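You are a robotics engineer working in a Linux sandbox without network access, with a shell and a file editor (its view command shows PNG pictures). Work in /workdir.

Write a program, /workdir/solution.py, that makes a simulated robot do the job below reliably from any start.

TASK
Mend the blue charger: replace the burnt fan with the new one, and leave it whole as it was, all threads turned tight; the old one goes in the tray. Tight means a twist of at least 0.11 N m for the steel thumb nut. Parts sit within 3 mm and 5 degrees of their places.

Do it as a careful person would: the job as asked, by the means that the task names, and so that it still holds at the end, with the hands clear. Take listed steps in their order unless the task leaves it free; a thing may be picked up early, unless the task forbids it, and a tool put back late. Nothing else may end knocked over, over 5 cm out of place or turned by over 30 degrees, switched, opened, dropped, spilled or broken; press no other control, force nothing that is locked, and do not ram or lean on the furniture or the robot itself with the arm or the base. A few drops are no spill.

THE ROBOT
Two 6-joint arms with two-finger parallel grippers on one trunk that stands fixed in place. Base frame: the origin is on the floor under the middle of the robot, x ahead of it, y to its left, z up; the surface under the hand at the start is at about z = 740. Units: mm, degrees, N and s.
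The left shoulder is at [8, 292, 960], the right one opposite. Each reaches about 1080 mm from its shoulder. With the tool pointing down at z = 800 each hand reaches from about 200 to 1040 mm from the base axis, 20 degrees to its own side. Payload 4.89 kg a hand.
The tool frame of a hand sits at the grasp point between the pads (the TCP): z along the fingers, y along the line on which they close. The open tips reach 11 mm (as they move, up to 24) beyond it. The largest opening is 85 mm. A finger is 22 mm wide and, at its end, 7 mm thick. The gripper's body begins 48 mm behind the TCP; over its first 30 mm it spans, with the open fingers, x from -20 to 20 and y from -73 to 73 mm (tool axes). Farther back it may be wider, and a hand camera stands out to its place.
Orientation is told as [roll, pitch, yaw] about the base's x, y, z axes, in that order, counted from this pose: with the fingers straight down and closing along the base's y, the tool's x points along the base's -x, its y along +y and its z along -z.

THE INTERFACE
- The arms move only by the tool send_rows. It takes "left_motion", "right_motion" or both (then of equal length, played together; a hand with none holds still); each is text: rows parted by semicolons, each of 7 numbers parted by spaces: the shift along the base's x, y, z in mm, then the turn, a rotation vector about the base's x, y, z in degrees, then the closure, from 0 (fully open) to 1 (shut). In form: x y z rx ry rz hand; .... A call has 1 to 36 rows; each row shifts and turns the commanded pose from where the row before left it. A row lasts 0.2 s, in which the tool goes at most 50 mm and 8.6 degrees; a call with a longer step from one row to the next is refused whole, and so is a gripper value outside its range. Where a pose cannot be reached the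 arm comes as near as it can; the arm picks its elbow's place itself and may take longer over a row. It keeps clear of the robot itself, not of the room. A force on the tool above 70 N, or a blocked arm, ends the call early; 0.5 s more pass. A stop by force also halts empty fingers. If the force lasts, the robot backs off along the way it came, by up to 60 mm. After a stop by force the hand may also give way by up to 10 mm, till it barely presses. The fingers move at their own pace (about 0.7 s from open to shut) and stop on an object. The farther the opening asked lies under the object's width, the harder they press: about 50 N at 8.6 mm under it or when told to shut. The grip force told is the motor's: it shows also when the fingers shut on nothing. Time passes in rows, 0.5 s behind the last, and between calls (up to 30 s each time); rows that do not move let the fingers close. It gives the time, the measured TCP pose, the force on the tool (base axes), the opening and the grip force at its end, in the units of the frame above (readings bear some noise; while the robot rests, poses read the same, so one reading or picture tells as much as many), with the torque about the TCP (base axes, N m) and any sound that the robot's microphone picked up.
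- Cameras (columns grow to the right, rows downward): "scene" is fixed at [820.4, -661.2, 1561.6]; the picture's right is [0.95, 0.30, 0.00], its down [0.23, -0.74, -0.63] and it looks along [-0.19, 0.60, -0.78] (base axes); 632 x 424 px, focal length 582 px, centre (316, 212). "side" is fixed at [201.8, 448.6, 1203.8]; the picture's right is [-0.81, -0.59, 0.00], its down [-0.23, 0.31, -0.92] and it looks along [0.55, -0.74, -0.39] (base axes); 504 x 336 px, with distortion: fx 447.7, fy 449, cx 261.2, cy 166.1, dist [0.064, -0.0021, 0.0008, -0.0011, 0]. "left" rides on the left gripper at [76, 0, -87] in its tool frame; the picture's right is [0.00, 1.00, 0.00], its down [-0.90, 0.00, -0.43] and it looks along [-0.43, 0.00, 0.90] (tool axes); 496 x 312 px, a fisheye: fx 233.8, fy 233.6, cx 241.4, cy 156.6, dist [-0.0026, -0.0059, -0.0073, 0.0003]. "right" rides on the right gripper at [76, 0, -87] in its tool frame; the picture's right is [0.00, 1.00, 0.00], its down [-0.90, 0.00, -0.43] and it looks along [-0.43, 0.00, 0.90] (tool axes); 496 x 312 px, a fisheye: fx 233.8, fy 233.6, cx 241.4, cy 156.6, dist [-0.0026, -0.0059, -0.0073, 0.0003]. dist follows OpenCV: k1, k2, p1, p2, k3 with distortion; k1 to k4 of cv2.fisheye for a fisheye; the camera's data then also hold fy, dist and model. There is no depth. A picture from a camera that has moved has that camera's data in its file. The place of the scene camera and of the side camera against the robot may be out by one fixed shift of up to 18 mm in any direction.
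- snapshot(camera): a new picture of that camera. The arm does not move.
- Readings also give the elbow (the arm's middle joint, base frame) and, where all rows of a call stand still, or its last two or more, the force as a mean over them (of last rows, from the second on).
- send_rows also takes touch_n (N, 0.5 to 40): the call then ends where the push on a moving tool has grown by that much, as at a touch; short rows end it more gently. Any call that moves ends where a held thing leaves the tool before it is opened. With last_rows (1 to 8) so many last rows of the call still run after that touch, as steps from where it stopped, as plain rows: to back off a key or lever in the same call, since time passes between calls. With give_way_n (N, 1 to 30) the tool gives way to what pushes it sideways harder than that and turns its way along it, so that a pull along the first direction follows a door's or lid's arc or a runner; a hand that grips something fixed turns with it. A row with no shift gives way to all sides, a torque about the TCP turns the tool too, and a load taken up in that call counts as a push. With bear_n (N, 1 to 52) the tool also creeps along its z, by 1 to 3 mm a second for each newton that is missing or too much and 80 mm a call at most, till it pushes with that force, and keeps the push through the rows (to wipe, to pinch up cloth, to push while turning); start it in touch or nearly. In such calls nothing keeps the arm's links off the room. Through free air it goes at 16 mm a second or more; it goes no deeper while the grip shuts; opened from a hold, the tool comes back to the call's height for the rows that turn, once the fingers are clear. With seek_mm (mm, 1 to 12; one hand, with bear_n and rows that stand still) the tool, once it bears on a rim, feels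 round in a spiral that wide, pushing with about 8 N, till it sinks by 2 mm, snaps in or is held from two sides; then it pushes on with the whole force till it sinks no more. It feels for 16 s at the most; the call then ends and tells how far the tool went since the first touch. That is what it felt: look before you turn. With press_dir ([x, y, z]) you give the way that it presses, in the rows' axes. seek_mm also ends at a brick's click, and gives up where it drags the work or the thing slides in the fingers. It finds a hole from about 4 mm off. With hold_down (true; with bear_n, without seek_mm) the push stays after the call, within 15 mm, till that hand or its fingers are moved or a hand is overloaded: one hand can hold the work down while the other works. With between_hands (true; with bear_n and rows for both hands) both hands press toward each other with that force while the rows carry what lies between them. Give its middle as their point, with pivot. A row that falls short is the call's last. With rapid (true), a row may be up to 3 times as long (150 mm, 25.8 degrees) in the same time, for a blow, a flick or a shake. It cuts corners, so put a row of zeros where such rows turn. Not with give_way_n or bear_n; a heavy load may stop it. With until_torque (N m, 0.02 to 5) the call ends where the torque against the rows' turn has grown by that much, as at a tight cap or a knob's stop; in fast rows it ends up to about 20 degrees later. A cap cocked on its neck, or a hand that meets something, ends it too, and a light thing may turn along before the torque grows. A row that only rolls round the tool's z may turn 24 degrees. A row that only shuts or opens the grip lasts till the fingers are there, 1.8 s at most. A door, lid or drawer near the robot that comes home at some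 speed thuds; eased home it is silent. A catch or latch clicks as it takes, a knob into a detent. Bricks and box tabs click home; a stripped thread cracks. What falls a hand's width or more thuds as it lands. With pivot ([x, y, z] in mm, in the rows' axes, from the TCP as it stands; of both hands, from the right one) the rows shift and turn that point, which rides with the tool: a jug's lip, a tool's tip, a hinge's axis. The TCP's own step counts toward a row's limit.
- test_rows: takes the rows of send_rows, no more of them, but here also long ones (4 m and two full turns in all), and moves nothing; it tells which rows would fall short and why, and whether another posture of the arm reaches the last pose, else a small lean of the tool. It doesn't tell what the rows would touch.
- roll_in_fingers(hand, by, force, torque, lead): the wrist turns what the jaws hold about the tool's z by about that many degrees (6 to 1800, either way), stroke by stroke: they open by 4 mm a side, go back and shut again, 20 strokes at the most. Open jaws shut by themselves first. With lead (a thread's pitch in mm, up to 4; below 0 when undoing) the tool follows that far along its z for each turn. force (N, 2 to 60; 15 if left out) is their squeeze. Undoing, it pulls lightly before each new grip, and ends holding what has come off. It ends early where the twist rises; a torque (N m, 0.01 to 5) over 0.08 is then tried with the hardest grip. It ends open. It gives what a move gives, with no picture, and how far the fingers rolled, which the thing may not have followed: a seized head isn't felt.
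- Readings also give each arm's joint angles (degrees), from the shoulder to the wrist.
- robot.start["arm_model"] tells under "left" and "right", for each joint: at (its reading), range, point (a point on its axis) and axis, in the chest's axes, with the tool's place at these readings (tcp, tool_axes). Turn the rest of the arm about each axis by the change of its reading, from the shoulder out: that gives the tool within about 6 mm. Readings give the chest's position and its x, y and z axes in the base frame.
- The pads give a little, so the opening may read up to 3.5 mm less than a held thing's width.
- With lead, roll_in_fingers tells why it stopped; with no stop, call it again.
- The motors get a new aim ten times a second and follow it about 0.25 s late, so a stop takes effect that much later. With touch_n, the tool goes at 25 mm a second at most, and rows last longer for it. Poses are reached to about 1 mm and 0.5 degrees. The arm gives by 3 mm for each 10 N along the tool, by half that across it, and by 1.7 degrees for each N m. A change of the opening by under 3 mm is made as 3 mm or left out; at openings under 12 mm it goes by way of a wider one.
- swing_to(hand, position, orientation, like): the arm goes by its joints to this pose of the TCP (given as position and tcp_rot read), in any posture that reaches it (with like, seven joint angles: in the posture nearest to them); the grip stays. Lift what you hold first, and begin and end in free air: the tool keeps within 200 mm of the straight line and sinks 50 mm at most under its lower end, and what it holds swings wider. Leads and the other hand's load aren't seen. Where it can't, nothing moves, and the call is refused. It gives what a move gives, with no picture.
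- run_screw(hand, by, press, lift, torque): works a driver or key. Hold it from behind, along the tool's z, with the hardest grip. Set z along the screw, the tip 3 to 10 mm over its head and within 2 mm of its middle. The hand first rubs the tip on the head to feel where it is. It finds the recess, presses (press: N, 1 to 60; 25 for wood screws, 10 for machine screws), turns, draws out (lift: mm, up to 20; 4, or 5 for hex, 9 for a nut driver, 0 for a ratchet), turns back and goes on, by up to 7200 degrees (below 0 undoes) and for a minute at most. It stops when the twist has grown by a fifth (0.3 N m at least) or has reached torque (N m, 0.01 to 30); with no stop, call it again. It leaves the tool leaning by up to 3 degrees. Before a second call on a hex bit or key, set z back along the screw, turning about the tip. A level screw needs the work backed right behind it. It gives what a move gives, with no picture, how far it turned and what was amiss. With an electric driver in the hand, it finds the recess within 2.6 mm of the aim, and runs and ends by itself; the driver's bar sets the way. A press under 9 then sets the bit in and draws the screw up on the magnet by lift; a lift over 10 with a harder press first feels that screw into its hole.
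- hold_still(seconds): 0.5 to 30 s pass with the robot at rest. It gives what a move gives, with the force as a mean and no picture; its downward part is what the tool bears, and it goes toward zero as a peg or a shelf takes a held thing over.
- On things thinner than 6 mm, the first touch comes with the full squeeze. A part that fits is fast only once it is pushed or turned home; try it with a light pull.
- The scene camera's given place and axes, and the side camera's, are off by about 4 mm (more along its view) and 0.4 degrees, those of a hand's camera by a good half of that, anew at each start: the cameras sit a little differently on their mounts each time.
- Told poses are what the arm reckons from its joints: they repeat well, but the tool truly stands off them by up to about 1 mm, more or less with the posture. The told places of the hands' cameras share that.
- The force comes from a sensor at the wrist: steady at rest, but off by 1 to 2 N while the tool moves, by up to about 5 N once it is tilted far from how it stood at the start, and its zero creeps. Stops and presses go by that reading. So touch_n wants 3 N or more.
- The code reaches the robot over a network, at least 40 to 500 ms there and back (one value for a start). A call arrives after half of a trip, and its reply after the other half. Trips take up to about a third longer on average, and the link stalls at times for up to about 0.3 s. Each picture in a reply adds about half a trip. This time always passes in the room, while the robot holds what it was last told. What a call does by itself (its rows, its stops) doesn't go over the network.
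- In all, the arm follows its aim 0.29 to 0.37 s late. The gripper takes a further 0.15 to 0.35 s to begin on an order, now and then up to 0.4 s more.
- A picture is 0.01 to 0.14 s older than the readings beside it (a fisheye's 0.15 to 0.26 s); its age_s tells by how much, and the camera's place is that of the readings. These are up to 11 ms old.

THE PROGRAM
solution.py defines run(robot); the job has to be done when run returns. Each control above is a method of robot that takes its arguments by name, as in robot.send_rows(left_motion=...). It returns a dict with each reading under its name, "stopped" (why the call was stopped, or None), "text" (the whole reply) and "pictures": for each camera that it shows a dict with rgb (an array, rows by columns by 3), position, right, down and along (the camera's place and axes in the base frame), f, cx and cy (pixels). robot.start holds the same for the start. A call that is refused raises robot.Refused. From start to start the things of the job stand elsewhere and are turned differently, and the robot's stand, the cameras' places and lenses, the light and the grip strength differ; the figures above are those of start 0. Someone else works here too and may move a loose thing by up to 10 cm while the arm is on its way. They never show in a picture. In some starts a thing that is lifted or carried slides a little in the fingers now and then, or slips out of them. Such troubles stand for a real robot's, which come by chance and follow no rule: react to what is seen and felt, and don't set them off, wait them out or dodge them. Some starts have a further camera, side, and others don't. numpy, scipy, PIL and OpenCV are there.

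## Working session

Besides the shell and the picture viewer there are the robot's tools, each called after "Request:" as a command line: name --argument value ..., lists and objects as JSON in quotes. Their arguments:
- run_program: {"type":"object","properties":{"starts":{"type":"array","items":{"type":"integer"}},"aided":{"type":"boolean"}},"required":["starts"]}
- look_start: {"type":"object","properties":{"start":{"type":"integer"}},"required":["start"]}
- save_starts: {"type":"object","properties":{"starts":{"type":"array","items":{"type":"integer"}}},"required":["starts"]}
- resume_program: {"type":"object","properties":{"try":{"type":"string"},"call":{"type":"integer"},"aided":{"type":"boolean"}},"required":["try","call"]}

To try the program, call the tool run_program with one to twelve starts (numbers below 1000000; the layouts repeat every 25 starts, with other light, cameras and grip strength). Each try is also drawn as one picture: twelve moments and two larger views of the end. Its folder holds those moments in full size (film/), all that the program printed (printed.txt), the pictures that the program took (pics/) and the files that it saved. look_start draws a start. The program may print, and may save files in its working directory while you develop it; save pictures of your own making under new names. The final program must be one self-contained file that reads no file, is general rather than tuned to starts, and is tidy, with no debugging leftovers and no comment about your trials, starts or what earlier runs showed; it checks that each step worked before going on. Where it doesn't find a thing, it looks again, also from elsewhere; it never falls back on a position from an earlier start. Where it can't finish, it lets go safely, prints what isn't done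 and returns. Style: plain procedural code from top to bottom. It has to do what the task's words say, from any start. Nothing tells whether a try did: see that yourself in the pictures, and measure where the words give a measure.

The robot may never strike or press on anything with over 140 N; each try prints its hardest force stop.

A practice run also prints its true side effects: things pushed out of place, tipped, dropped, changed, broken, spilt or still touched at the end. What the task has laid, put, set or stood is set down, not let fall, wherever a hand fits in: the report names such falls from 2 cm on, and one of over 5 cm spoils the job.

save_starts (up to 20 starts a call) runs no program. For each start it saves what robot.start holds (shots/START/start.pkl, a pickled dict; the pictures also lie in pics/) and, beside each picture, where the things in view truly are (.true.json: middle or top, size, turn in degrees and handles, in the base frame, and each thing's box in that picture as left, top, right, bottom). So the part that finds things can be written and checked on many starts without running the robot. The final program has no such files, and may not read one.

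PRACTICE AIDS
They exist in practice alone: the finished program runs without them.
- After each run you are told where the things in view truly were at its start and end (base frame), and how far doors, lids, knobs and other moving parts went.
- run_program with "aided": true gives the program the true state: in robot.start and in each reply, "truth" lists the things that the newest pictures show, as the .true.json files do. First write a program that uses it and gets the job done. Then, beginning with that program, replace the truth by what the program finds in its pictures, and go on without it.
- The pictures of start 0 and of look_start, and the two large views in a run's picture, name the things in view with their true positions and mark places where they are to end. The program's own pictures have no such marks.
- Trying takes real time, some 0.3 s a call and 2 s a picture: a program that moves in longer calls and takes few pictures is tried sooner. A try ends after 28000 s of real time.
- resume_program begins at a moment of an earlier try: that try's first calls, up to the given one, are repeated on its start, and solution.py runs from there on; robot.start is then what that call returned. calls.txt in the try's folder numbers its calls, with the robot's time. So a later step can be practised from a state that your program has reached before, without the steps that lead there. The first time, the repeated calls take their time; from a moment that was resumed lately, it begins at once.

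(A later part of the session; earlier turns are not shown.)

```bash
sed -n 940,1400p /workdir/solution.py
```

```text
# ---------------------------------------------------------------- finding what has fallen or been pushed

def circle_round(robot, spot, radius, z):
    """Pictures of a spot from all sides, taken higher up where the hand needs the room."""
    set_fingers(robot, FULLY_OPEN)
    views = []
    for wrist in math.copysign(1, state['wrist']) * np.arange(157.5, -160, -45):
        hand = compose(with_wrist(flat_pose(*spot[:2], z, 0), wrist), flat_pose(-radius, 0, 0, 0))
        while clearance(within_reach(hand), FULLY_OPEN) < 22:
            hand = raised(hand, 10)
        if stretch(within_reach(hand)) <= ARM_LENGTH:
            (go if views else travel)(robot, hand)
            views.append(look(robot))
    return views


def dark_spots(view):
    """The directions in which a view shows small dark spots."""
    light = cv2.GaussianBlur(np.log(view['rgb'].mean(2) + 30), (0, 0), 0.9)
    circles = [cv2.circle(np.zeros((9, 9), np.uint8), (4, 4), radius, 1) for radius in (3, 4)]
    depth = np.max([cv2.erode(light, circle) for circle in circles], 0) - light
    middles = []
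    for row, col in zip(*np.nonzero((depth == cv2.dilate(depth, np.ones((5, 5)))) & (depth > 0.035))):
        patch = cv2.getRectSubPix(light, (7, 7), (float(col), float(row)))
        weight = np.maximum(0, light[row, col] + 0.7 * depth[row, col] - patch)
        middles.append([col, row] + np.array([weight.sum(0), weight.sum(1)]) @ np.arange(-3, 4) / weight.sum())
    lines = sight_lines(view, np.reshape(middles, (-1, 2)))
    return lines[visible(view, view['pose'][0] + 150 * lines)]


def spots_in_space(a, b):
    """The points over the table at which two views both show a dark spot."""
    lines_a, lines_b = dark_spots(a)[:, None], dark_spots(b)[None]
    base, normal = b['pose'][0] - a['pose'][0], np.cross(lines_a, lines_b)
    size = np.sum(normal ** 2, -1) + 1e-9
    far = np.sum(np.cross(base, lines_b) * normal, -1) / size
    points = a['pose'][0] + far[..., None] * lines_a + normal * (normal @ base / size / 2)[..., None]
    meet = (np.abs(normal @ base) < 1.3 * np.sqrt(size)) & (far > 50) & (far < 400)
    return points[meet & (points[..., 2] > MAT_Z - 4) & (points[..., 2] < STUD_Z + 40)]


def square_faces(a, b):
    """Poses of faces whose corner holes two views may show: three holes, or the upper two of a plate on edge."""
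    points = spots_in_space(a, b)
    gaps = np.linalg.norm(points[:, None] - points, axis=-1)
    side, diagonal, high = np.abs(gaps - 50) < 2, np.abs(gaps - 70.7) < 2, np.abs(points[:, 2] - MAT_Z - 55) < 2.5
    holes = [points[[i, k, j]] for i, j in np.argwhere(np.triu(diagonal)) for k in np.flatnonzero(side[i] & side[j])]
    holes += [(points[i], points[k], points[k] - (0, 0, 50))
              for i, k in np.argwhere(np.triu(side) & high & high[:, None])]
    for first, corner, last in holes:
        normal = np.cross(first - corner, last - corner)
        normal *= np.sign(normal @ (a['pose'][0] - corner)) / 50
        axes = Rotation.align_vectors([normal, first - corner], [[0, 0, 50], [50, 0, 0]])[0].as_matrix()
        yield (first + last) / 2, axes


def facing_views(views, face):
    return [view for view in views if local(face, view['pose'][0])[2] > 0.35 * math.dist(face[0], view['pose'][0])]


def tone_at(views, face, quarter):
    """A face's colour against the mat's, at these points of one quarter of it and at their mirror images."""
    points = place(face, [[(a * x, b * y, 0) for x, y in quarter for a in (-1, 1) for b in (-1, 1)]])
    seen = np.vstack([tones(sample(view['soft'], project(view, points)))[visible(view, points)] for view in views])
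    return np.median(seen, 0) - state['mat'] if len(seen) else np.zeros(3)


def square_part(views, face):
    """Which part a face with corner holes belongs to, if any, and whether it is that part's top."""
    light, cool, _ = tone_at(views, face, ((27, 19), (19, 27), (20.5, 23.5), (23.5, 20.5)))
    bars = grille(0)
    flush, deep = (np.mean([abs(best_match([view], bars, face, [0, 0, z, 0, 0, 0])[1]) for view in views])
                   for z in (0, -7.5))
    bars[:, 5] = ANY_CHANGE
    if max(flush, deep) > 0.15 and light > -0.8:
        return 'guard', flush > deep
    if light < -0.48:
        return ('old fan', True) if cool < 0.08 else ('new fan', tone_at(views, face, [(3, 3)])[1] > 0.9)
    return 'filter' if best_match(views, bars, face, [0] * 6)[1] < 0.3 else None, True


def squares_in(views):
    """The poses of the fans, the guard and the filter, as far as the views show them, however they lie."""
    faces = [best_match(pair, SQUARE_FACE, face, [0] * 6) for pair in zip(views, views[1:] + views[:1])
             for face in square_faces(*pair) if len(facing_views(views, face)) > 1 and before_board(face[0]) > 0]
    found, near = {}, (-0.8, 0, 0.8)
    for face, score in sorted(faces, key=lambda match: -match[1]):
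        on_edge = abs(face[0][2] - MAT_Z - 30) < 3 and abs(tilt_of(face) - 90) < 3
        if score > (0.42 if on_edge else 0.66):
            facing = facing_views(views, face)
            face, _ = best_match(facing, SQUARE_FACE, face, [near, near, near, 0, 0, 0])
            face, score = best_match(facing, SQUARE_FACE, face, [0, 0, near, (-2, 0, 2), (-2, 0, 2), 0])
            name, is_top = square_part(facing, face)
            if name and score > 0.45:
                pose = compose(face, flat_pose(0, 0, -height(name), 0)) if is_top else pitched(face, 180)
                found.setdefault(name, pose)
    return found


def charger_boxes():
    charger = state['things']['charger']
    return [(charger, BOXES['charger'][0], np.subtract(BOXES['charger'][1], 1))] + stack_boxes(charger)


def ground_grid():
    """The points of the area at which a small thing would lie: on the mat, in the tray or on the charger."""
    points = area_grid(MAT_Z)
    for name, top in (('tray', TRAY_Z), ('charger', DECK_Z)):
        points[outside(name, state['things'][name], points) < 0, 2] = top
    return points


def covers_deck(views, points):
    """Which of these points lie on the plain top of the charger, and yet show blue in none of the views."""
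    x, y, _ = local(state['things']['charger'], points).transpose(2, 0, 1)
    plain = (np.abs(x) < 84) & (np.abs(y) < 50) & ((np.abs(y) > 22) | (x > -37))
    seen = np.array([visible(view, points, charger_boxes()) for view in views])
    blue = np.array([colours(view, points)['blue'] > 0.5 for view in views])
    return plain & (seen.sum(0) > 1) & ~(seen & blue).any(0)


def specks(views, points):
    """How much the views show, on each of these points, something of a nut's size that is unlike all round it."""
    points, rays = points + (0, 0, 8), ring(0, 0, 0, 1, ANY_CHANGE, count=8)[:, :2]
    total = count = 0
    for view in views:
        uv, image = project(view, points), (tones(view['soft']) * (0.6, 1, 2)).astype(np.float32)
        scale = view['focal'][0] / np.linalg.norm(points - view['pose'][0], axis=-1, keepdims=True)
        inner, outer = (np.array([sample(image, uv + radius * scale * ray) for ray in rays]) for radius in (4.5, 13))
        stands_out, clutter = (np.tanh(np.linalg.norm(steps, axis=-1) / 0.15).mean(0)
                               for steps in (inner - outer, (outer - np.roll(outer, 1, 0)) / 2))
        seen = visible(view, points, charger_boxes())
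        total, count = total + (stands_out - clutter) * seen, count + seen
    return total / np.maximum(count, 3)


def likely_nuts(views, last_seen, passed):
    """Up to three places where the views may show a stray nut: no known thing, and none of the places passed."""
    points = ground_grid()
    off_mat, from_last = depth_in(~state['area']), np.linalg.norm(points - last_seen, axis=-1)
    scores = specks(views, points) - 0.09 * (points[..., 2] == MAT_Z) - off_mat / 1000 - from_last / 4000
    scores += 0.4 * cv2.blur(np.float32(covers_deck(views, points)), (3, 3))
    scores[before_board(points) < 0] = 0
    for name, pose in [*loose_parts().items(), ('guard', seat('guard'))]:
        scores[outside(name, pose, points) < 8] = 0
    for _ in range(3):
        for spot in passed:
            scores[distances(points, spot) < 15] = 0
        if scores.max() < 0.3:
            return
        passed.append(points.reshape(-1, 3)[scores.argmax()])
        yield passed[-1]


def resting_nut(spot, tilt, yaw):
    """The pose of a nut that rests with its middle over a spot."""
    axes = about_z(yaw) @ turn([0, tilt, 0])
    return spot - np.r_[7 * axes[:2, 2], (corners('nut') @ axes[2]).min()], axes


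def silhouette(view, pose, middle, cylinders):
    """What these cylinders of a nut hide, from a view, of a level patch round a point, in cells of half a mm."""
    image, eye = np.zeros((57, 57), np.uint8), view['pose'][0] - middle
    for radius, *levels in cylinders:
        rays = place(pose, np.vstack([rim(radius, z) for z in levels])) - view['pose'][0]
        cells = 28 + 2 * (eye - rays * eye[2] / rays[:, 2:])[:, :2]
        cv2.fillConvexPoly(image, cv2.convexHull(np.int32(16 * cells)), 255, shift=4)
    return cv2.GaussianBlur(image / np.float32(255), (0, 0), 1.5)


def fit_nut(views, spot):
    """The pose of a nut near this spot that best explains the grey patch and the dark bore in the views, and how well.

    A nut stands upright or on its head, leans on the rims of its shank and head, or lies on its side."""
    middle = spot + (0, 0, 8)
    grid = plane_grid(flat_pose(*middle, 0), 21, 0.5)
    views = [view for view in views if visible(view, grid[24:61:6, 24:61:6], charger_boxes()).mean() > 0.8]
    patches = []
    for view in views:
        light, cool, _ = np.float32(tones(sample(view['soft'], project(view, grid))) - state['mat']).transpose(2, 0, 1)
        patches.append((light.copy(), np.clip(np.minimum(cool, 1 - cool), 0, 1) * visible(view, grid, charger_boxes())))
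    best = None, 0.0
    for tilt, yaw in [(0, 0), (180, 0), *itertools.product((56, 90), range(0, 360, 6))]:
        pose, scores = resting_nut(spot, tilt, yaw), np.zeros((29, 29))
        for view, (light, grey) in zip(views, patches):
            end = height('nut') * (local(pose, view['pose'][0])[2] > 7)
            body, bore, face = (silhouette(view, pose, middle, shape)
                                for shape in (NUT_SHAPE, [(2.25, end)], [(4.5, end)]))
            darker = cv2.matchTemplate(light, face * bore.sum() / face.sum() - bore, cv2.TM_CCORR)
            scores += (cv2.matchTemplate(grey, body, cv2.TM_CCOEFF_NORMED) + 0.08 * np.tanh(darker / 13)) / len(views)
        if scores.max() > best[1]:
            row, col = np.unravel_index(scores.argmax(), scores.shape)
            best = resting_nut(spot + (col / 2 - 7, row / 2 - 7, 0), tilt, yaw), float(scores.max())
    return best


def nut_at(robot, spot):
    """The pose of a nut at this spot, upright or not, from a close look all round it. None if there is no nut."""
    pose, score = fit_nut(circle_round(robot, spot, 0, spot[2] + 88), spot)
    return pose if score > 0.6 else None


def locate(robot):
    """Find a stray part, round where it was lost or else all over the mat. Of several, gives the highest."""
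    lost, charger = sorted(state['astray']), state['things']['charger']
    last_seen, passed = state['things'][lost[0]][0], [place(charger, SOCKET)]
    spots = [(last_seen, 0), (last_seen, 60), (charger[0], 0)]
    for spot, wider in spots + [(spot, wider) for wider in (0, 60) for spot in LOOKOUTS]:
        if lost[0] in STUDS:
            views = circle_round(robot, spot, wider, VIEW_Z)
            pose = next(filter(None, (nut_at(robot, speck) for speck in likely_nuts(views, last_seen, passed))), None)
            found = {lost[0]: pose} if pose else {}
        else:
            found = squares_in(circle_round(robot, spot, 90 + wider, TRAVEL_Z))
        found = {name: nearest_quarter(pose, state['things'][name]) for name, pose in found.items() if name in lost}
        if found:
            state['things'].update(found)
            return max(found, key=lambda name: place(found[name], corners(name))[:, 2].max())
    raise Missing('the %s is not to be found' % ' or the '.join(lost))


# ---------------------------------------------------------------- taking and holding

GRIP_DEPTH = {'old fan': 22.0, 'new fan': 22.0, 'cover': 19.0, 'filter': 19.0, 'guard': 19.0, 'nut': 25.5}
LEAN_BACK, LEAN_OVER = -32.0, 62.0
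LEAST_ROOM = 5.0


def open_width(name):
    return breadth(name) + 12


def seat(name):
    """The pose that a part has in the whole charger."""
    return compose(state['things']['charger'], flat_pose(*STUDS.get(name, (0, 0)), SEAT_Z[kind(name)] - DECK_Z, 0))


def grip_on(name, part, angle=0):
    """The hand's pose for gripping an upright part, turned against it by an angle."""
    return turned(raised(part, GRIP_DEPTH[kind(name)]), angle)


def grip_angles(name):
    """The turns against a loose part at which it may be gripped. The cover, gripped crosswise, gets squared up."""
    return {'nut': range(0, 360, 30), 'cover': (90, 270)}.get(kind(name), range(0, 360, 180 if 'fan' in name else 90))


def room_to_grip(name, pose):
    hands = [within_reach(grip_on(name, pose, angle)) for angle in grip_angles(name)]
    return max(clearance(hand, open_width(name), name) for hand in hands)


def lowest(name, pose):
    """The height of a part's lowest point."""
    return place(pose, corners(name))[:, 2].min()


def hand_for(target):
    """The hand's pose that brings the held part to a target, with its lowest point at the target's height."""
    hand = within_reach(compose(target, inverse(state['grip'])))
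    part = compose(hand, state['grip'])
    return hand[0] + np.r_[(target[0] - part[0])[:2], target[0][2] - lowest(state['held'], part)], hand[1]


def shut_on(robot, name):
    set_fingers(robot, 0)
    if not -4 < state['width'] - breadth(name) < 2.5:
        raise Failed('the fingers missed the %s' % name)


def grasp(robot, name, hand, above):
    """Lower the open fingers round a part from so far above, and shut them."""
    line_up(robot, raised(hand, above))
    if feel(robot, aim_at_height(hand[0][2] + state['aim'][0][2] - state['hand'][0][2]), 3, 5):
        raise Failed('the fingers met something beside the %s' % name)
    shut_on(robot, name)


def forget(name):
    """Note that a part is no longer where it was."""
    state['things'].pop(name, None)
    for key in ('stack', 'nuts', 'done'):
        state[key] = [other for other in state[key] if other not in members(name)]


def hold(name, grip):
    forget(name)
    state.update(held=name, grip=grip)


def draw_up(robot, by):
    """Go up with a light pull only."""
    if feel(robot, raised(state['aim'], by), 3, 25):
        raise Failed('something holds the hand down')


def release(robot, name):
    state['held'] = None
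    set_fingers(robot, open_width(name))
    rise(robot)


def filter_shows(view, cover):
    """Whether the filter's wall shows under the guard's: lighter than that, and of nearly the same hue."""
    walls = place(cover, [[(-30, y, z) for y in range(-20, 21, 4)] for z in (5, 14.5)])
    light, cool, _ = np.subtract(*np.median(tones(sample(view['soft'], project(view, walls))), 1))
    return light > 0.15 and -0.19 < cool < 0.1


def measure_grip(robot):
    """See how the held part sits in the fingers now. Gives the view."""
    name, hand, view = state['held'], state['hand'], look(robot)
    model, boxes, view['boxes'] = HELD_MODELS[kind(name)], view['boxes'], []
    quarter = 90 * round(yaw_of(state['grip']) / 90)
    pose = compose(hand, flat_pose(state['grip'][0][0] * (kind(name) == 'nut'), 0, -GRIP_DEPTH[kind(name)], 0))
    if kind(name) == 'nut':
        pose, score = best_match([view], model, pose, [0, 0, np.arange(-9, 5, 0.5), 0, 0, 0])
        pose, share = fit_edges(view, model, pose, [0, 0.3, 1, 0, 0, 0], reaches=(2, 2))
    else:
        ranges = [range(-8, 9), [-0.8, 0, 0.8], range(-16, 5), 0, range(-12, 13, 3), 0]
        pose, score = best_match([view], model, pose, ranges)
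        pose, share = fit_edges(view, model, pose, [2, 1, 2, 0.5, 3, 1])
        grip = relative(hand, pose)
        if tilt_of(grip) < 1.2:
            pose, share = fit_edges(view, model, compose(hand, flat_pose(*grip[0], yaw_of(grip))), [2, 1, 2, 0, 0, 1])
    if score < 0.6 or share < 0.3:
        raise Failed('the %s does not sit right in the fingers' % name)
    state['grip'] = turned(relative(hand, pose), quarter)
    if name == 'cover' and not filter_shows(view, pose):
        raise Failed('the filter is gone from under the guard')
    view['boxes'] = boxes
    return view


def check_unmoved(view, name):
    """Make sure that a thing stands where it stood. Gives its pose in this view."""
    pose = measure(view, name, state['things'][name])
    if pose is None or apart(pose, state['things'][name]) > 3.5:
        raise Failed('the %s has moved' % name)
    return pose


def pick_up(robot, name):
    """Pick a loose part up, with a grip that also suits its place on the charger."""
    def worth(angle):
        at_seat = 0 if kind(name) == 'nut' else merit(grip_on(name, seat(name), angle), breadth(name), 'charger')
        return merit(grip_on(name, state['things'][name], angle), open_width(name), name) + at_seat

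    if 'fan' in name:
        find_fan(robot, name)
    if room_to_grip(name, state['things'][name]) < LEAST_ROOM:
        raise Failed('there is no room to grip the %s' % name)
    angle = max(grip_angles(name), key=worth)
    set_fingers(robot, open_width(name))
    travel(robot, raised(grip_on(name, state['things'][name], angle), height(name) + 20))
    part = check_unmoved(look(robot), name)
    grasp(robot, name, grip_on(name, part, angle), height(name) + 8)
    grip = relative(state['hand'], part)
    hold(name, flat_pose(grip[0][0], 0, grip[0][2], 0 if kind(name) == 'nut' else -angle))
    rise(robot)


def lift_off(robot, name):
    """Draw the topmost part up off the studs."""
    angle = max((0, 180), key=lambda angle: merit(grip_on(name, seat(name), angle), open_width(name), 'charger'))
    find_studs(robot, yaw_of(seat(name)) + angle)
    part = seat(name)
    set_fingers(robot, open_width(name))
    travel(robot, raised(grip_on(name, part, angle), STUD_Z - part[0][2] + 15))
    check_unmoved(look(robot), 'charger')
    grasp(robot, name, grip_on(name, part, angle), height(name) + 8)
    hold(name, relative(grip_on(name, part, angle), part))
    draw_up(robot, STUD_Z + 6 - part[0][2])
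    rise(robot)


def regrip(robot, nut, wrist):
    """Open, turn the wrist back to this angle, and shut on the nut again, with the finger tips clear of the guard."""
    set_fingers(robot, breadth(nut) + 9)
    z = max(state['hand'][0][2], grip_on(nut, seat(nut))[0][2] + 0.8)
    if z > state['hand'][0][2] + 1:
        move(robot, raised(state['aim'], z - state['hand'][0][2]))
    roll(robot, state['wrist'] - wrist, 23.5)
    settle(robot, within_reach(flat_pose(*seat(nut)[0][:2], z, yaw_of(state['hand']))), 0.5)
    shut_on(robot, nut)


def comes_free(robot):
    """Pull lightly at the gripped nut. If its thread holds it, go back."""
    before = state['aim']
    held_fast = feel(robot, raised(before, 10), 1, 4)
    if held_fast:
        move(robot, before)
    return not held_fast


def unscrew(robot, nut):
    """Turn a nut off its stud, stroke by stroke, and lift it."""
    find_studs(robot, yaw_of(with_wrist(seat(nut), WRIST_LIMIT)))
    hand = with_wrist(grip_on(nut, seat(nut)), WRIST_LIMIT)
    set_fingers(robot, open_width(nut))
    travel(robot, raised(hand, 25))
    check_unmoved(look(robot), 'charger')
    grasp(robot, nut, hand, 22)
    for stroke in range(14):
        if stroke:
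            regrip(robot, nut, WRIST_LIMIT)
        roll(robot, state['wrist'] + WRIST_LIMIT, 20 if stroke else 10, PITCH * (stroke < 7))
        if stroke >= 6 and comes_free(robot):
            hold(nut, flat_pose(0, 0, -GRIP_DEPTH['nut'], 0))
            rise(robot)
            return
    raise Failed('the %s does not come off' % nut)


def stance(grip):
    """How nearly upright a part gripped so can be stood on the mat: its tilt, and the hand's pitch for that."""
    upright = math.degrees(math.atan2(-grip[1][0, 2], grip[1][2, 2]))
    tilt = next(tilt for tilt in (0, 90, -90, 180) if LEAN_BACK <= wrap(upright + tilt) <= LEAN_OVER + 10 * (tilt == 0))
    return abs(tilt), min(wrap(upright + tilt), LEAN_OVER)


def any_grips(name, pose, angles):
    """Ways to grip a part however it lies, no deeper than lets the tips pass neither a plug, nor the surface under
    it now, nor the mat when it is stood again. Each is the hand's pose, the grip and how good a hold it gives."""
    tip, half = tip_reach(breadth(name) - 3), breadth(name) / 2
    tips = np.array([(x, y, -tip) for x in (-11, 11) for y in (-half - 8, half + 8)])
    plugs = np.reshape([(x, 0, z) for x in (-8, 0, 8) for z in (0, 12.5, 25) if 'fan' in name], (-1, 3))
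    gripped = [(x, 0, z) for x in range(-26, 27, 2) for z in (0, height(name))]
    if kind(name) == 'nut':
        gripped = [(0, 0, z) for z in range(6, 15)]
    for angle, pitch in itertools.product(angles, range(-180, 180, 10)):
        part, axes = turned(pose, angle), turn([0, -pitch, 0])
        tilt, lean = stance((None, axes))
        up_now, up_then = (part[1] @ axes.T)[2], turn([0, lean, 0])[2]
        for aside in np.linspace(-0.8 * half, 0.8 * half, 13) if up_now[2] > 0.74 else ():
            at_tips = [aside, 0, -tip] - axes[:, 2] * height(name) / 2, axes
            depth = min(12, *(-tip - 1 - z for x, _, z in place(at_tips, plugs) if abs(x) < 13),
                        *(((tips @ up).min() - (place(at_tips, corners(name)) @ up).min() - gap) / up[2]
                          for up, gap in ((up_now, 0.5), (up_then, -5 if tilt else -1))))
            for less in (0, 7, 14):
                grip = raised(at_tips, depth - less)
                x, _, z = place(grip, gripped).T
                covered, hand = np.minimum(11 - np.abs(x), z + tip).max(), compose(part, inverse(grip))
                if covered > 2:
                    yield hand, turned(grip, -angle), (3 * min(covered, 7) - 0.5 * (tilt + less)
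                                                       - 0.1 * (tilt_of(hand) + abs(lean) + abs(aside)))


def end_grips(name, pose):
    """Ways to grip a lying nut by its ends, as if it stood. They serve only to get it away from a wall."""
    if name not in STUDS or abs(tilt_of(pose) - 90) > 1:
        return []
    x, y, _ = pose[1][:, 2]
    standing = flat_pose(*place(pose, [0, 0, 7])[:2], lowest(name, pose), math.degrees(math.atan2(y, x)))
    return [(hand, grip, quality - 60) for hand, grip, quality in any_grips(name, standing, (90, 270))]


def fetch(robot, name):
    """Pick up a part that lies amiss, in a grip that brings it nearer to upright. A grip that failed counts less."""
    def worth(way):
```

```bash
sed -n 1400,1760p /workdir/solution.py
```

```text
    def worth(way):
        tried = sum(apart(way[0], hand) < 12 and np.linalg.norm(turn_of(way[0][1] @ hand[1].T)) < 25
                    for hand in state['tried'])
        return way[2] + merit(way[0], open_width(name), name) - 20 * tried

    pose = state['things'][name]
    ways = [*any_grips(name, pose, range(0, 360, 30 if name in STUDS else 90)), *end_grips(name, pose)]
    if not ways:
        raise Failed('the %s offers no grip' % name)
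    hand, grip, _ = max(ways, key=worth)
    state['tried'].append(hand)
    above = place(pose, corners(name))[:, 2].max() + 32 - hand[0][2]
    while clearance(within_reach(raised(hand, above)), open_width(name), name) < 12:
        above += 5
    set_fingers(robot, open_width(name))
    travel(robot, raised(hand, above + 10))
    grasp(robot, name, hand, above)
    hold(name, grip)
    draw_up(robot, 25)


# ---------------------------------------------------------------- putting down

def carry_height(goal):
    """How high to carry the held part to this pose of the hand. A nut, which would roll far, stays as low as it can."""
    name = state['held']
    for z in np.arange(max(state['aim'][0][2], goal[0][2] + 35), free_height(), 10) if name in STUDS else ():
        start = aim_at_height(z)
        way = itertools.accumulate(path(start, raised(goal, z - goal[0][2]), 30), nudged, initial=start)
        if min(clearance(pose, breadth(name), name) for pose in way) > 20:
            return z
    return free_height()


def set_down(robot, target):
    """Lower the held part till it stands at the target, and let go. A stray part is set down by touch alone."""
    name, hand = state['held'], hand_for(target)
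    z = carry_height(hand)
    rise(robot, z)
    go(robot, raised(hand, z - hand[0][2]))
    if not state['astray']:
        measure_grip(robot)
        hand = hand_for(target)
        go(robot, raised(hand, z - hand[0][2]))
    touched = feel(robot, raised(hand, 14), 5, 7) or feel(robot, raised(hand, -25), 1.5, 3.5)
    if not state['astray']:
        measure_grip(robot)
    part = compose(state['hand'], state['grip'])
    above = lowest(name, part) - target[0][2]
    if not touched or (above > 13 if state['astray'] else abs(above) > 5):
        raise Failed('the %s did not come to stand' % name)
    state['things'][name] = flat_pose(*part[0][:2], target[0][2], yaw_of(part))
    release(robot, name)


def room_for_later(name, target):
    """How well a part that is put down at this target could be gripped again: the cover, or a part on its side."""
    x, y, z = target[1][:, 2]
    if abs(z) < 0.5:
        from_top = flat_pose(*target[0][:2], MAT_Z + 18 + breadth(name) / 2, math.degrees(math.atan2(-y, -x)))
        return merit(pitched(from_top, -20), open_width(name), name) - 20 * (abs(wrist_angle(from_top)) > 130)
    return 2 * min(room_to_grip(name, target), 20) if name == 'cover' else 0


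def park(robot, name):
    """Stand the held part on a free piece of the mat, well off its rim. A steep lean goes to the arm's right."""
    points, free, lean = area_grid(MAT_Z), state['bare'].copy(), stance(state['grip'])[1]
    for other, pose in state['things'].items():
        if other != name:
            free &= outside(other, pose, points) > (20 if other == 'new fan' or other in state['astray'] else 8)
    worth = (1.5 * np.minimum(depth_in(free), 42 + breadth(name) / 2) + 0.3 * np.minimum(depth_in(state['area']), 130)
             - 0.1 * distances(points, state['hand'][0])
             - 0.3 * np.maximum(0, distances(points, state['shoulder']) - 820))
    spots = sorted(zip(worth[::4, ::4][free[::4, ::4]], points[::4, ::4][free[::4, ::4]]), key=lambda spot: -spot[0])
    choices = []
    for value, spot in spots[:600 if lean > 35 else 30]:
        for wrist in (90,) if lean > 35 else range(-150, 151, 20):
            target = spot, pitched(with_wrist(flat_pose(*spot, 0), wrist), lean)[1] @ state['grip'][1]
            for_hand = room_for_later(name, target) + merit(hand_for(target), open_width(name), name)
            choices.append((value + for_hand, target))
    if not choices:
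        raise Failed('there is no room on the mat')
    target = max(choices, key=lambda choice: choice[0])[1]
    state['bare'] &= distances(points, target[0]) > 12
    set_down(robot, target)


def is_in_tray(name):
    return np.abs(local(state['things']['tray'], state['things'][name][0])[:2]).max() < 28


def check_in_tray(robot, name):
    find(robot, 'tray')
    find(robot, name)
    if not is_in_tray(name):
        raise Failed('the %s is not in the tray' % name)


def put_in_tray(robot, name):
    """Set the held fan down in the middle of the tray, with the fingers along its longer side."""
    find(robot, 'tray')
    floor = raised(state['things']['tray'], TRAY_Z - MAT_Z)
    target = max((compose(turned(floor, angle), flat_pose(-4.5, 0, 0, 0)) for angle in (0, 180)),
                 key=lambda pose: merit(hand_for(pose), open_width(name), 'tray'))
    set_down(robot, target)
    check_in_tray(robot, name)
    state['done'].append(name)


def onto_studs(robot, target, depth):
    """Bring the held part over the studs' tips, and lower it onto them by this depth."""
    over = raised(target, STUD_Z + 4.5 - target[0][2])
    travel(robot, raised(hand_for(over), 14))
    check_unmoved(measure_grip(robot), 'charger')
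    line_up(robot, hand_for(over))
    return feel(robot, raised(state['aim'], -4.5 - depth), 1.2, 3)


def seek_studs(robot):
    send(robot, [np.zeros(6)] * 2, bear_n=8, seek_mm=3)
    state['aim'] = state['hand']


def held_height(robot):
    """The height of the held nut's underside. In the fingers it can only have slid down."""
    before = state['grip'][0][2]
    measure_grip(robot)
    return state['hand'][0][2] + min(before, state['grip'][0][2])


def on_studs(robot, name):
    """Look whether a part sits on the studs, on top of what is known to be there."""
    if kind(name) != 'nut':
        try:
            return fit_stack(find(robot, 'charger'), name)[1] > 0.8
        except Missing:
            return False
    view = find_studs(robot, yaw_of(state['things']['charger']))
    near = (-0.7, 0, 0.7)
    _, score = best_match([view], LOOSE_MODELS['nut'], seat(name), [near, near, np.arange(-1, 7, 0.5), 0, 0, 0])
    return score > 0.6


def slide_on(robot, name):
    """Slide the held part down the studs, press it home and let go."""
    find_studs(robot, yaw_of(seat(name)) - yaw_of(state['grip']))
    if onto_studs(robot, seat(name), 7) and feel(robot, raised(state['aim'], -6), 1, 7):
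        seek_studs(robot)
    home = SEAT_Z[name] - state['grip'][0][2]
    if state['hand'][0][2] > home + 4:
        feel(robot, aim_at_height(home + 2), 2.5, 8)
    touched = feel(robot, aim_at_height(home - 8), 1, 12 if name == 'new fan' else 6)
    view, near, part = look(robot), np.arange(-2, 2.1, 0.5), compose(state['hand'], state['grip'])
    view['boxes'] = []
    yaw = yaw_of(part) + wrap(yaw_of(seat(name)) - yaw_of(part), 90)
    pose, score = best_match([view], STACK_MODELS[name], flat_pose(*part[0][:2], DECK_Z, yaw),
                             [near, near, np.arange(-2, 12, 0.5), 0, 0, (-0.7, 0, 0.7)])
    if not touched or score < 0.6 or pose[0][2] > DECK_Z + 2.5:
        raise Failed('the %s did not go home' % name)
    release(robot, name)
    if not on_studs(robot, name):
        raise Failed('the %s does not sit on the studs' % name)
    state['stack'] += members(name)


def tighten(robot, nut):
    """Turn a nut on firmly. Tells whether a fresh grip then meets well over the twist asked for."""
    regrip(robot, nut, 0)
    roll(robot, -100, 3, until_torque=0.22)
    regrip(robot, nut, 0)
    firm = roll(robot, -16, 2, until_torque=0.14)
    if firm:
        roll(robot, -12, 2)
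    return firm


def screw_on(robot, nut):
    """Set the held nut on its stud, turn it down and make it tight."""
    find_studs(robot, yaw_of(with_wrist(seat(nut), -WRIST_LIMIT)))
    touched = onto_studs(robot, with_wrist(seat(nut), -WRIST_LIMIT), 10)
    z = held_height(robot)
    if touched and z > STUD_Z - 2:
        seek_studs(robot)
        z = held_height(robot)
    if not touched or not SEAT_Z['nut'] + 1.5 < z < STUD_Z - 1.5:
        raise Failed('the %s did not find its stud' % nut)
    state['held'] = None
    state['nuts'].append(nut)
    move(robot, raised(state['aim'], -1))
    total = 0
    for stroke in range(18):
        if stroke:
            regrip(robot, nut, -WRIST_LIMIT)
        before = state['wrist']
        stiff = roll(robot, before - WRIST_LIMIT, 20 if total < 1500 else 12, PITCH, until_torque=0.09)
        total += state['wrist'] - before
        if stiff and total < 1000:
            raise Failed('the %s binds on its thread' % nut)
        if stiff and tighten(robot, nut):
            release(robot, nut)
            state['done'].append(nut)
            return
        if stroke == 1 and comes_free(robot):
            hold(nut, flat_pose(0, 0, -GRIP_DEPTH['nut'], 0))
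            raise Failed('the thread of the %s did not catch' % nut)
    raise Failed('the %s does not get tight' % nut)


# ---------------------------------------------------------------- the job

TASKS = {
    'old fan': (put_in_tray, 'put the burnt fan in the tray'),
    'new fan': (slide_on, 'fit the new fan'),
    'filter': (slide_on, 'put the filter back'),
    'guard': (slide_on, 'put the guard back'),
    'nut 1': (screw_on, 'screw the first nut tight'),
    'nut 2': (screw_on, 'screw the second nut tight'),
}
MOVES, MISHAPS = 150, 16


def unfinished():
    """The parts that are not yet where they are to end, in the order of the work."""
    fitted = [] if 'old fan' in state['stack'] else state['stack']
    return [name for name in TASKS if name not in fitted + state['done']]


def next_part():
    """The part that the work asks for next, or None if all are in place."""
    if 'old fan' in state['stack']:
        top = (state['stack'] + state['nuts'][::-1])[-1]
        return 'cover' if top == 'guard' else top
    name = next(iter(unfinished()), None)
    return 'cover' if name == 'filter' and 'cover' in (state['held'], *state['things']) else name


def recover(robot, name):
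    """After a mishap with a part, get the hand clear. The part is astray till it is seen again."""
    state['aim'] = state['hand']
    if state['held'] and not is_gripped(state['held']):
        state['held'] = None
    if state['held'] == 'cover':
        state.update(held='guard', grip=compose(state['grip'], flat_pose(0, 0, height('filter'), 0)))
    last_seen = state['things'].get(name, flat_pose(*state['hand'][0][:2], MAT_Z, 0))
    forget(name)
    for part in members(name):
        state['astray'].add(part)
        state['things'][part] = last_seen
    if not state['held']:
        set_fingers(robot, min(FULLY_OPEN, state['width'] + 12))
    draw_up(robot, np.clip(STUD_Z + 40 - state['hand'][0][2], 1, 60))
    rise(robot)


def gather(robot):
    """See where a stray part is: on the studs, upright on the mat with room to grip it, or else to be fetched."""
    astray = state['astray']
    for name in ('cover', *TASKS):
        comes_next = SEAT_Z[kind(name)] == DECK_Z + sum(height(part) for part in state['stack'])
        if astray.issuperset(members(name)) and comes_next and on_studs(robot, name):
            for part in members(name):
                forget(part)
                astray.remove(part)
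                state['nuts' if part in STUDS else 'stack'].append(part)
    if not astray:
        return
    name = locate(robot)
    pose = state['things'][name]
    in_tray = name == 'old fan' and is_in_tray(name)
    flat = flat_pose(*pose[0][:2], TRAY_Z if in_tray else MAT_Z, yaw_of(pose))
    if tilt_of(pose) < 4 and pose[0][2] < flat[0][2] + 2.5 and (in_tray or room_to_grip(name, flat) > LEAST_ROOM + 1):
        state['things'][name] = flat
        astray.remove(name)
        if in_tray:
            state['done'].append(name)
    else:
        fetch(robot, name)


def advance(robot, name):
    """Do the next move with this part."""
    if state['held'] and (state['astray'] or name != next_part()):
        park(robot, name)
    elif state['held']:
        TASKS[members(name)[0]][0](robot, name)
    elif state['astray']:
        gather(robot)
    elif name in state['nuts']:
        unscrew(robot, name)
    elif members(name)[0] in state['stack']:
        lift_off(robot, name)
    else:
        pick_up(robot, name)


def mend(robot):
    """Go on move by move, and after a mishap from how things then stand, till a last look finds all in place."""
    name, upset, mishaps = None, False, 0
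    for _ in range(MOVES):
        try:
            if upset:
                recover(robot, name)
                upset = False
            name = state['held'] or min(state['astray'], default=None) or next_part()
            if name:
                advance(robot, name)
                continue
            for name in STUDS:
                if not on_studs(robot, name):
                    raise Failed('the %s is not on its stud' % name)
            name = 'old fan'
            check_in_tray(robot, name)
            return
        except (Failed, robot.Refused) as trouble:
            print('Mishap: %s.' % trouble)
            upset, mishaps = True, mishaps + 1
            if mishaps == MISHAPS:
                break
    raise Failed('too much went wrong')


def let_go(robot):
    """Set down what the hand holds, and get clear of the work."""
    state['aim'] = state['hand']
    if state['held'] and is_gripped(state['held']):
        state['astray'].add(state['held'])
        try:
            park(robot, state['held'])
        except (Failed, robot.Refused):
            state['held'] = None
            feel(robot, aim_at_height(MAT_Z + 12), 2, 4)
    state['held'] = None
    set_fingers(robot, min(FULLY_OPEN, state['width'] + 12))
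    move(robot, within_reach(aim_at_height(max(state['aim'][0][2], 1000))))


def run(robot):
    start = robot.start
    shoulder = start['chest position'] + np.array(start['arm_model']['right']['point'][0]) @ start['chest axes']
    state.clear()
    state.update(opening=FULLY_OPEN, mount=np.zeros(6), held=None, things={}, astray=set(), tried=[],
                 stack=['old fan', 'filter', 'guard'], nuts=list(STUDS), done=[], shoulder=shoulder)
    note(start)
    try:
        park_left_arm(robot)
        survey(robot)
        calibrate(robot)
        mend(robot)
        print('Done: the new fan is in, both nuts are tight and the burnt fan is in the tray.')
    except (Failed, Missing, robot.Refused) as trouble:
        left_over = ', '.join(TASKS[name][1] for name in unfinished()) or 'the last check'
        print('Stopped: %s. Not done: %s.' % (trouble, left_over))
    let_go(robot)
```

Request:
run_program --starts '[601,602,603,604,605,606,607,608,609,610,611,612]'

```text
start 601: the program ran to its end; ended at 782 s after 388 calls; force stops 0; side effects: none; picture: runs/049_start601/film.png
truly, at the start (base frame, mm): blue charger middle [657.0, -105.0, 795.0], turned -97.0 degrees; new fan middle [596.0, -268.0, 754.0], turned 53.0 degrees; white dust filter middle [657.0, -105.0, 828.0], turned -97.0 degrees; grey finger guard middle [657.0, -105.0, 837.0], turned -97.0 degrees; steel thumb nut middle [636.0, -77.0, 848.0], turned -97.0 degrees; steel thumb nut middle [679.0, -133.0, 848.0], turned -97.0 degrees; burnt fan middle [657.0, -109.0, 810.0], turned -97.0 degrees; tray top [659.0, 90.0, 746.0], turned -90.0 degrees; silver finned converter middle [644.0, 211.0, 752.0], turned 3.0 degrees; tray middle [659.0, 90.0, 754.0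], turned -90.0 degrees; brown return box right front ear middle [556.0, 300.0, 741.0], turned to -0.0 degrees (shut 90.0, open 0.0); brown return box right side middle [626.0, 300.0, 741.0], turned to 0.0 degrees (shut 90.0, open 0.0); brown return box right back ear middle [693.0, 300.0, 741.0], turned to 0.0 degrees (shut 90.0, open 0.0)
truly, at the end (base frame, mm): blue charger middle [657.0, -106.0, 795.0], turned -97.0 degrees; new fan middle [657.0, -110.0, 810.0], turned -97.0 degrees; white dust filter middle [657.0, -106.0, 828.0], turned -97.0 degrees; grey finger guard middle [657.0, -106.0, 837.0], turned -97.0 degrees; steel thumb nut middle [636.0, -78.0, 848.0], turned 177.0 degrees; steel thumb nut middle [679.0, -134.0, 848.0], turned -8.0 degrees; burnt fan middle [659.0, 91.0, 758.0], turned -90.0 degrees; tray top [659.0, 90.0, 746.0], turned -90.0 degrees; tray middle [659.0, 90.0, 754.0], turned -90.0 degrees; silver finned converter middle [644.0, 211.0, 752.0], turned 3.0 degrees; brown return box inner wall middle [513.0, 400.0, 741.0], turned to 0.0 degrees (shut 90.0, open 0.0); brown return box left front ear middle [556.0, 501.0, 741.0], turned to -0.0 degrees (shut 90.0, open 0.0); brown return box wall top middle [535.0, 400.0, 741.0], turned to -0.0 degrees (shut 90.0, open 0.0); brown return box front wall middle [557.0, 400.0, 741.0], turned to -0.0 degrees (shut 90.0, open 0.0); brown return box right side middle [626.0, 300.0, 741.0], turned to 0.0 degrees (shut 90.0, open 0.0); brown return box right back ear middle [693.0, 300.0, 741.0], turned to 0.0 degrees (shut 90.0, open 0.0)
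truly, parts that move: brown return box right front ear turns from 90 (shut) to 0 (open) degrees: -0 at the start, -0 to -0 on the way, -0 at the end; brown return box right side turns from 90 (shut) to 0 (open) degrees: 0 at the start, 0 to 0 on the way, 0 at the end; brown return box right back ear turns from 90 (shut) to 0 (open) degrees: 0 at the start, 0 to 0 on the way, 0 at the end; brown return box inner wall turns from 90 (shut) to 0 (open) degrees: 0 at the start, 0 to 0 on the way, 0 at the end; brown return box left front ear turns from 90 (shut) to 0 (open) degrees: -0 at the start, -0 to -0 on the way, -0 at the end; brown return box wall top turns from 90 (shut) to 0 (open) degrees: -0 at the start, -0 to -0 on the way, -0 at the end; brown return box front wall turns from 90 (shut) to 0 (open) degrees: -0 at the start, -0 to -0 on the way, -0 at the end; brown return box left side turns from 90 (shut) to 0 (open) degrees: 0 at the start, 0 to 0 on the way, 0 at the end
Done: the new fan is in, both nuts are tight and the burnt fan is in the tray.

start 602: the program ran to its end; ended at 843 s after 411 calls; force stops 0; side effects: none; picture: runs/049_start602/film.png
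truly, at the start (base frame, mm): blue charger middle [630.0, -51.0, 795.0], turned -77.0 degrees; new fan middle [794.0, -9.0, 754.0], turned 57.0 degrees; white dust filter middle [630.0, -51.0, 828.0], turned -77.0 degrees; grey finger guard middle [630.0, -51.0, 837.0], turned -77.0 degrees; steel thumb nut middle [600.0, -33.0, 848.0], turned -77.0 degrees; steel thumb nut middle [660.0, -70.0, 848.0], turned -77.0 degrees; burnt fan middle [631.0, -56.0, 810.0], turned -77.0 degrees; tray top [710.0, 190.0, 746.0], turned -90.0 degrees; tray middle [710.0, 190.0, 754.0], turned -90.0 degrees; silver finned converter middle [694.0, 310.0, 752.0], turned 3.0 degrees; brown return box right front ear middle [607.0, 400.0, 741.0], turned to -0.0 degrees (shut 90.0, open 0.0); brown return box right side middle [676.0, 399.0, 741.0], turned to 0.0 degrees (shut 90.0, open 0.0); brown return box right back ear middle [743.0, 400.0, 741.0], turned to 0.0 degrees (shut 90.0, open 0.0)
truly, at the end (base frame, mm): blue charger middle [630.0, -52.0, 795.0], turned -77.0 degrees; new fan middle [630.0, -56.0, 810.0], turned -77.0 degrees; white dust filter middle [630.0, -51.0, 828.0], turned -77.0 degrees; grey finger guard middle [629.0, -51.0, 837.0], turned -77.0 degrees; steel thumb nut middle [600.0, -33.0, 848.0], turned 179.0 degrees; steel thumb nut middle [660.0, -70.0, 848.0], turned -154.0 degrees; burnt fan middle [710.0, 190.0, 758.0], turned -90.0 degrees; tray top [710.0, 190.0, 746.0], turned -90.0 degrees; tray middle [710.0, 190.0, 754.0], turned -90.0 degrees; silver finned converter middle [694.0, 310.0, 752.0], turned 3.0 degrees; brown return box inner wall middle [563.0, 500.0, 741.0], turned to 0.0 degrees (shut 90.0, open 0.0); brown return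 box wall top middle [585.0, 500.0, 741.0], turned to -0.0 degrees (shut 90.0, open 0.0); brown return box right side middle [676.0, 399.0, 741.0], turned to 0.0 degrees (shut 90.0, open 0.0); brown return box right back ear middle [743.0, 400.0, 741.0], turned to 0.0 degrees (shut 90.0, open 0.0); brown return box front wall middle [608.0, 500.0, 741.0], turned to -0.0 degrees (shut 90.0, open 0.0); brown return box right front ear middle [607.0, 400.0, 741.0], turned to -0.0 degrees (shut 90.0, open 0.0)
truly, parts that move: brown return box right front ear turns from 90 (shut) to 0 (open) degrees: -0 at the start, -0 to -0 on the way, -0 at the end; brown return box right side turns from 90 (shut) to 0 (open) degrees: 0 at the start, 0 to 0 on the way, 0 at the end; brown return box right back ear turns from 90 (shut) to 0 (open) degrees: 0 at the start, 0 to 0 on the way, 0 at the end; brown return box inner wall turns from 90 (shut) to 0 (open) degrees: 0 at the start, 0 to 0 on the way, 0 at the end; brown return box wall top turns from 90 (shut) to 0 (open) degrees: -0 at the start, -0 to -0 on the way, -0 at the end; brown return box front wall turns from 90 (shut) to 0 (open) degrees: -0 at the start, -0 to -0 on the way, -0 at the end; brown return box left front ear turns from 90 (shut) to 0 (open) degrees: -0 at the start, -0 to -0 on the way, -0 at the end; brown return box left side turns from 90 (shut) to 0 (open) degrees: 0 at the start, 0 to 0 on the way, 0 at the end
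Done: the new fan is in, both nuts are tight and the burnt fan is in the tray.

start 603: the program ran to its end; ended at 808 s after 399 calls; force stops 0; side effects: none; picture: runs/049_start603/film.png
truly, at the start (base frame, mm): blue charger middle [738.0, -36.0, 795.0], turned -63.0 degrees; new fan middle [802.0, -218.0, 754.0], turned -68.0 degrees; white dust filter middle [738.0, -36.0, 828.0], turned -63.0 degrees; grey finger guard middle [738.0, -36.0, 837.0], turned -63.0 degrees; steel thumb nut middle [704.0, -25.0, 848.0], turned -63.0 degrees; steel thumb nut middle [771.0, -47.0, 848.0], turned -63.0 degrees; burnt fan middle [740.0, -40.0, 810.0], turned -63.0 degrees; tray top [810.0, 140.0, 746.0], turned -90.0 degrees; brown return box right front ear middle [707.0, 350.0, 741.0], turned to -0.0 degrees (shut 90.0, open 0.0); silver finned converter middle [794.0, 260.0, 752.0], turned 3.0 degrees; tray middle [810.0, 140.0, 754.0], turned -90.0 degrees; brown return box right side middle [776.0, 349.0, 741.0], turned to 0.0 degrees (shut 90.0, open 0.0); brown return box inner wall middle [663.0, 450.0, 741.0], turned to 0.0 degrees (shut 90.0, open 0.0); brown return box wall top middle [685.0, 450.0, 741.0], turned to -0.0 degrees (shut 90.0, open 0.0)
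truly, at the end (base frame, mm): blue charger middle [738.0, -37.0, 795.0], turned -63.0 degrees; new fan middle [741.0, -40.0, 810.0], turned -63.0 degrees; white dust filter middle [738.0, -36.0, 828.0], turned -62.0 degrees; grey finger guard middle [738.0, -36.0, 837.0], turned -62.0 degrees; steel thumb nut middle [704.0, -26.0, 848.0], turned 91.0 degrees; steel thumb nut middle [772.0, -47.0, 848.0], turned -155.0 degrees; burnt fan middle [811.0, 138.0, 758.0], turned -90.0 degrees; tray top [809.0, 140.0, 746.0], turned -90.0 degrees; tray middle [809.0, 140.0, 754.0], turned -90.0 degrees; silver finned converter middle [794.0, 260.0, 752.0], turned 3.0 degrees; fan leaflet middle [1086.0, -28.0, 874.0], turned -105.0 degrees; brown return box right side middle [776.0, 349.0, 741.0], turned to 0.0 degrees (shut 90.0, open 0.0); brown return box right back ear middle [843.0, 350.0, 741.0], turned to 0.0 degrees (shut 90.0, open 0.0); brown return box right front ear middle [707.0, 350.0, 741.0], turned to -0.0 degrees (shut 90.0, open 0.0); brown return box right lid wing middle [909.0, 360.0, 741.0], turned to 0.0 degrees (shut 90.0, open 0.0); brown return box inner wall middle [663.0, 450.0, 741.0], turned to 0.0 degrees (shut 90.0, open 0.0)
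truly, parts that move: brown return box right front ear turns from 90 (shut) to 0 (open) degrees: -0 at the start, -0 to -0 on the way, -0 at the end; brown return box right side turns from 90 (shut) to 0 (open) degrees: 0 at the start, 0 to 0 on the way, 0 at the end; brown return box inner wall turns from 90 (shut) to 0 (open) degrees: 0 at the start, 0 to 0 on the way, 0 at the end; brown return box wall top turns from 90 (shut) to 0 (open) degrees: -0 at the start, -0 to -0 on the way, -0 at the end; brown return box front wall turns from 90 (shut) to 0 (open) degrees: -0 at the start, -0 to -0 on the way, -0 at the end; brown return box left front ear turns from 90 (shut) to 0 (open) degrees: -0 at the start, -0 to -0 on the way, -0 at the end; brown return box right back ear turns from 90 (shut) to 0 (open) degrees: 0 at the start, 0 to 0 on the way, 0 at the end; brown return box right lid wing turns from 90 (shut) to 0 (open) degrees: 0 at the start, 0 to 0 on the way, 0 at the end
Done: the new fan is in, both nuts are tight and the burnt fan is in the tray.

start 604: the program ran to its end; ended at 821 s after 416 calls; force stops 0; side effects: none; picture: runs/049_start604/film.png
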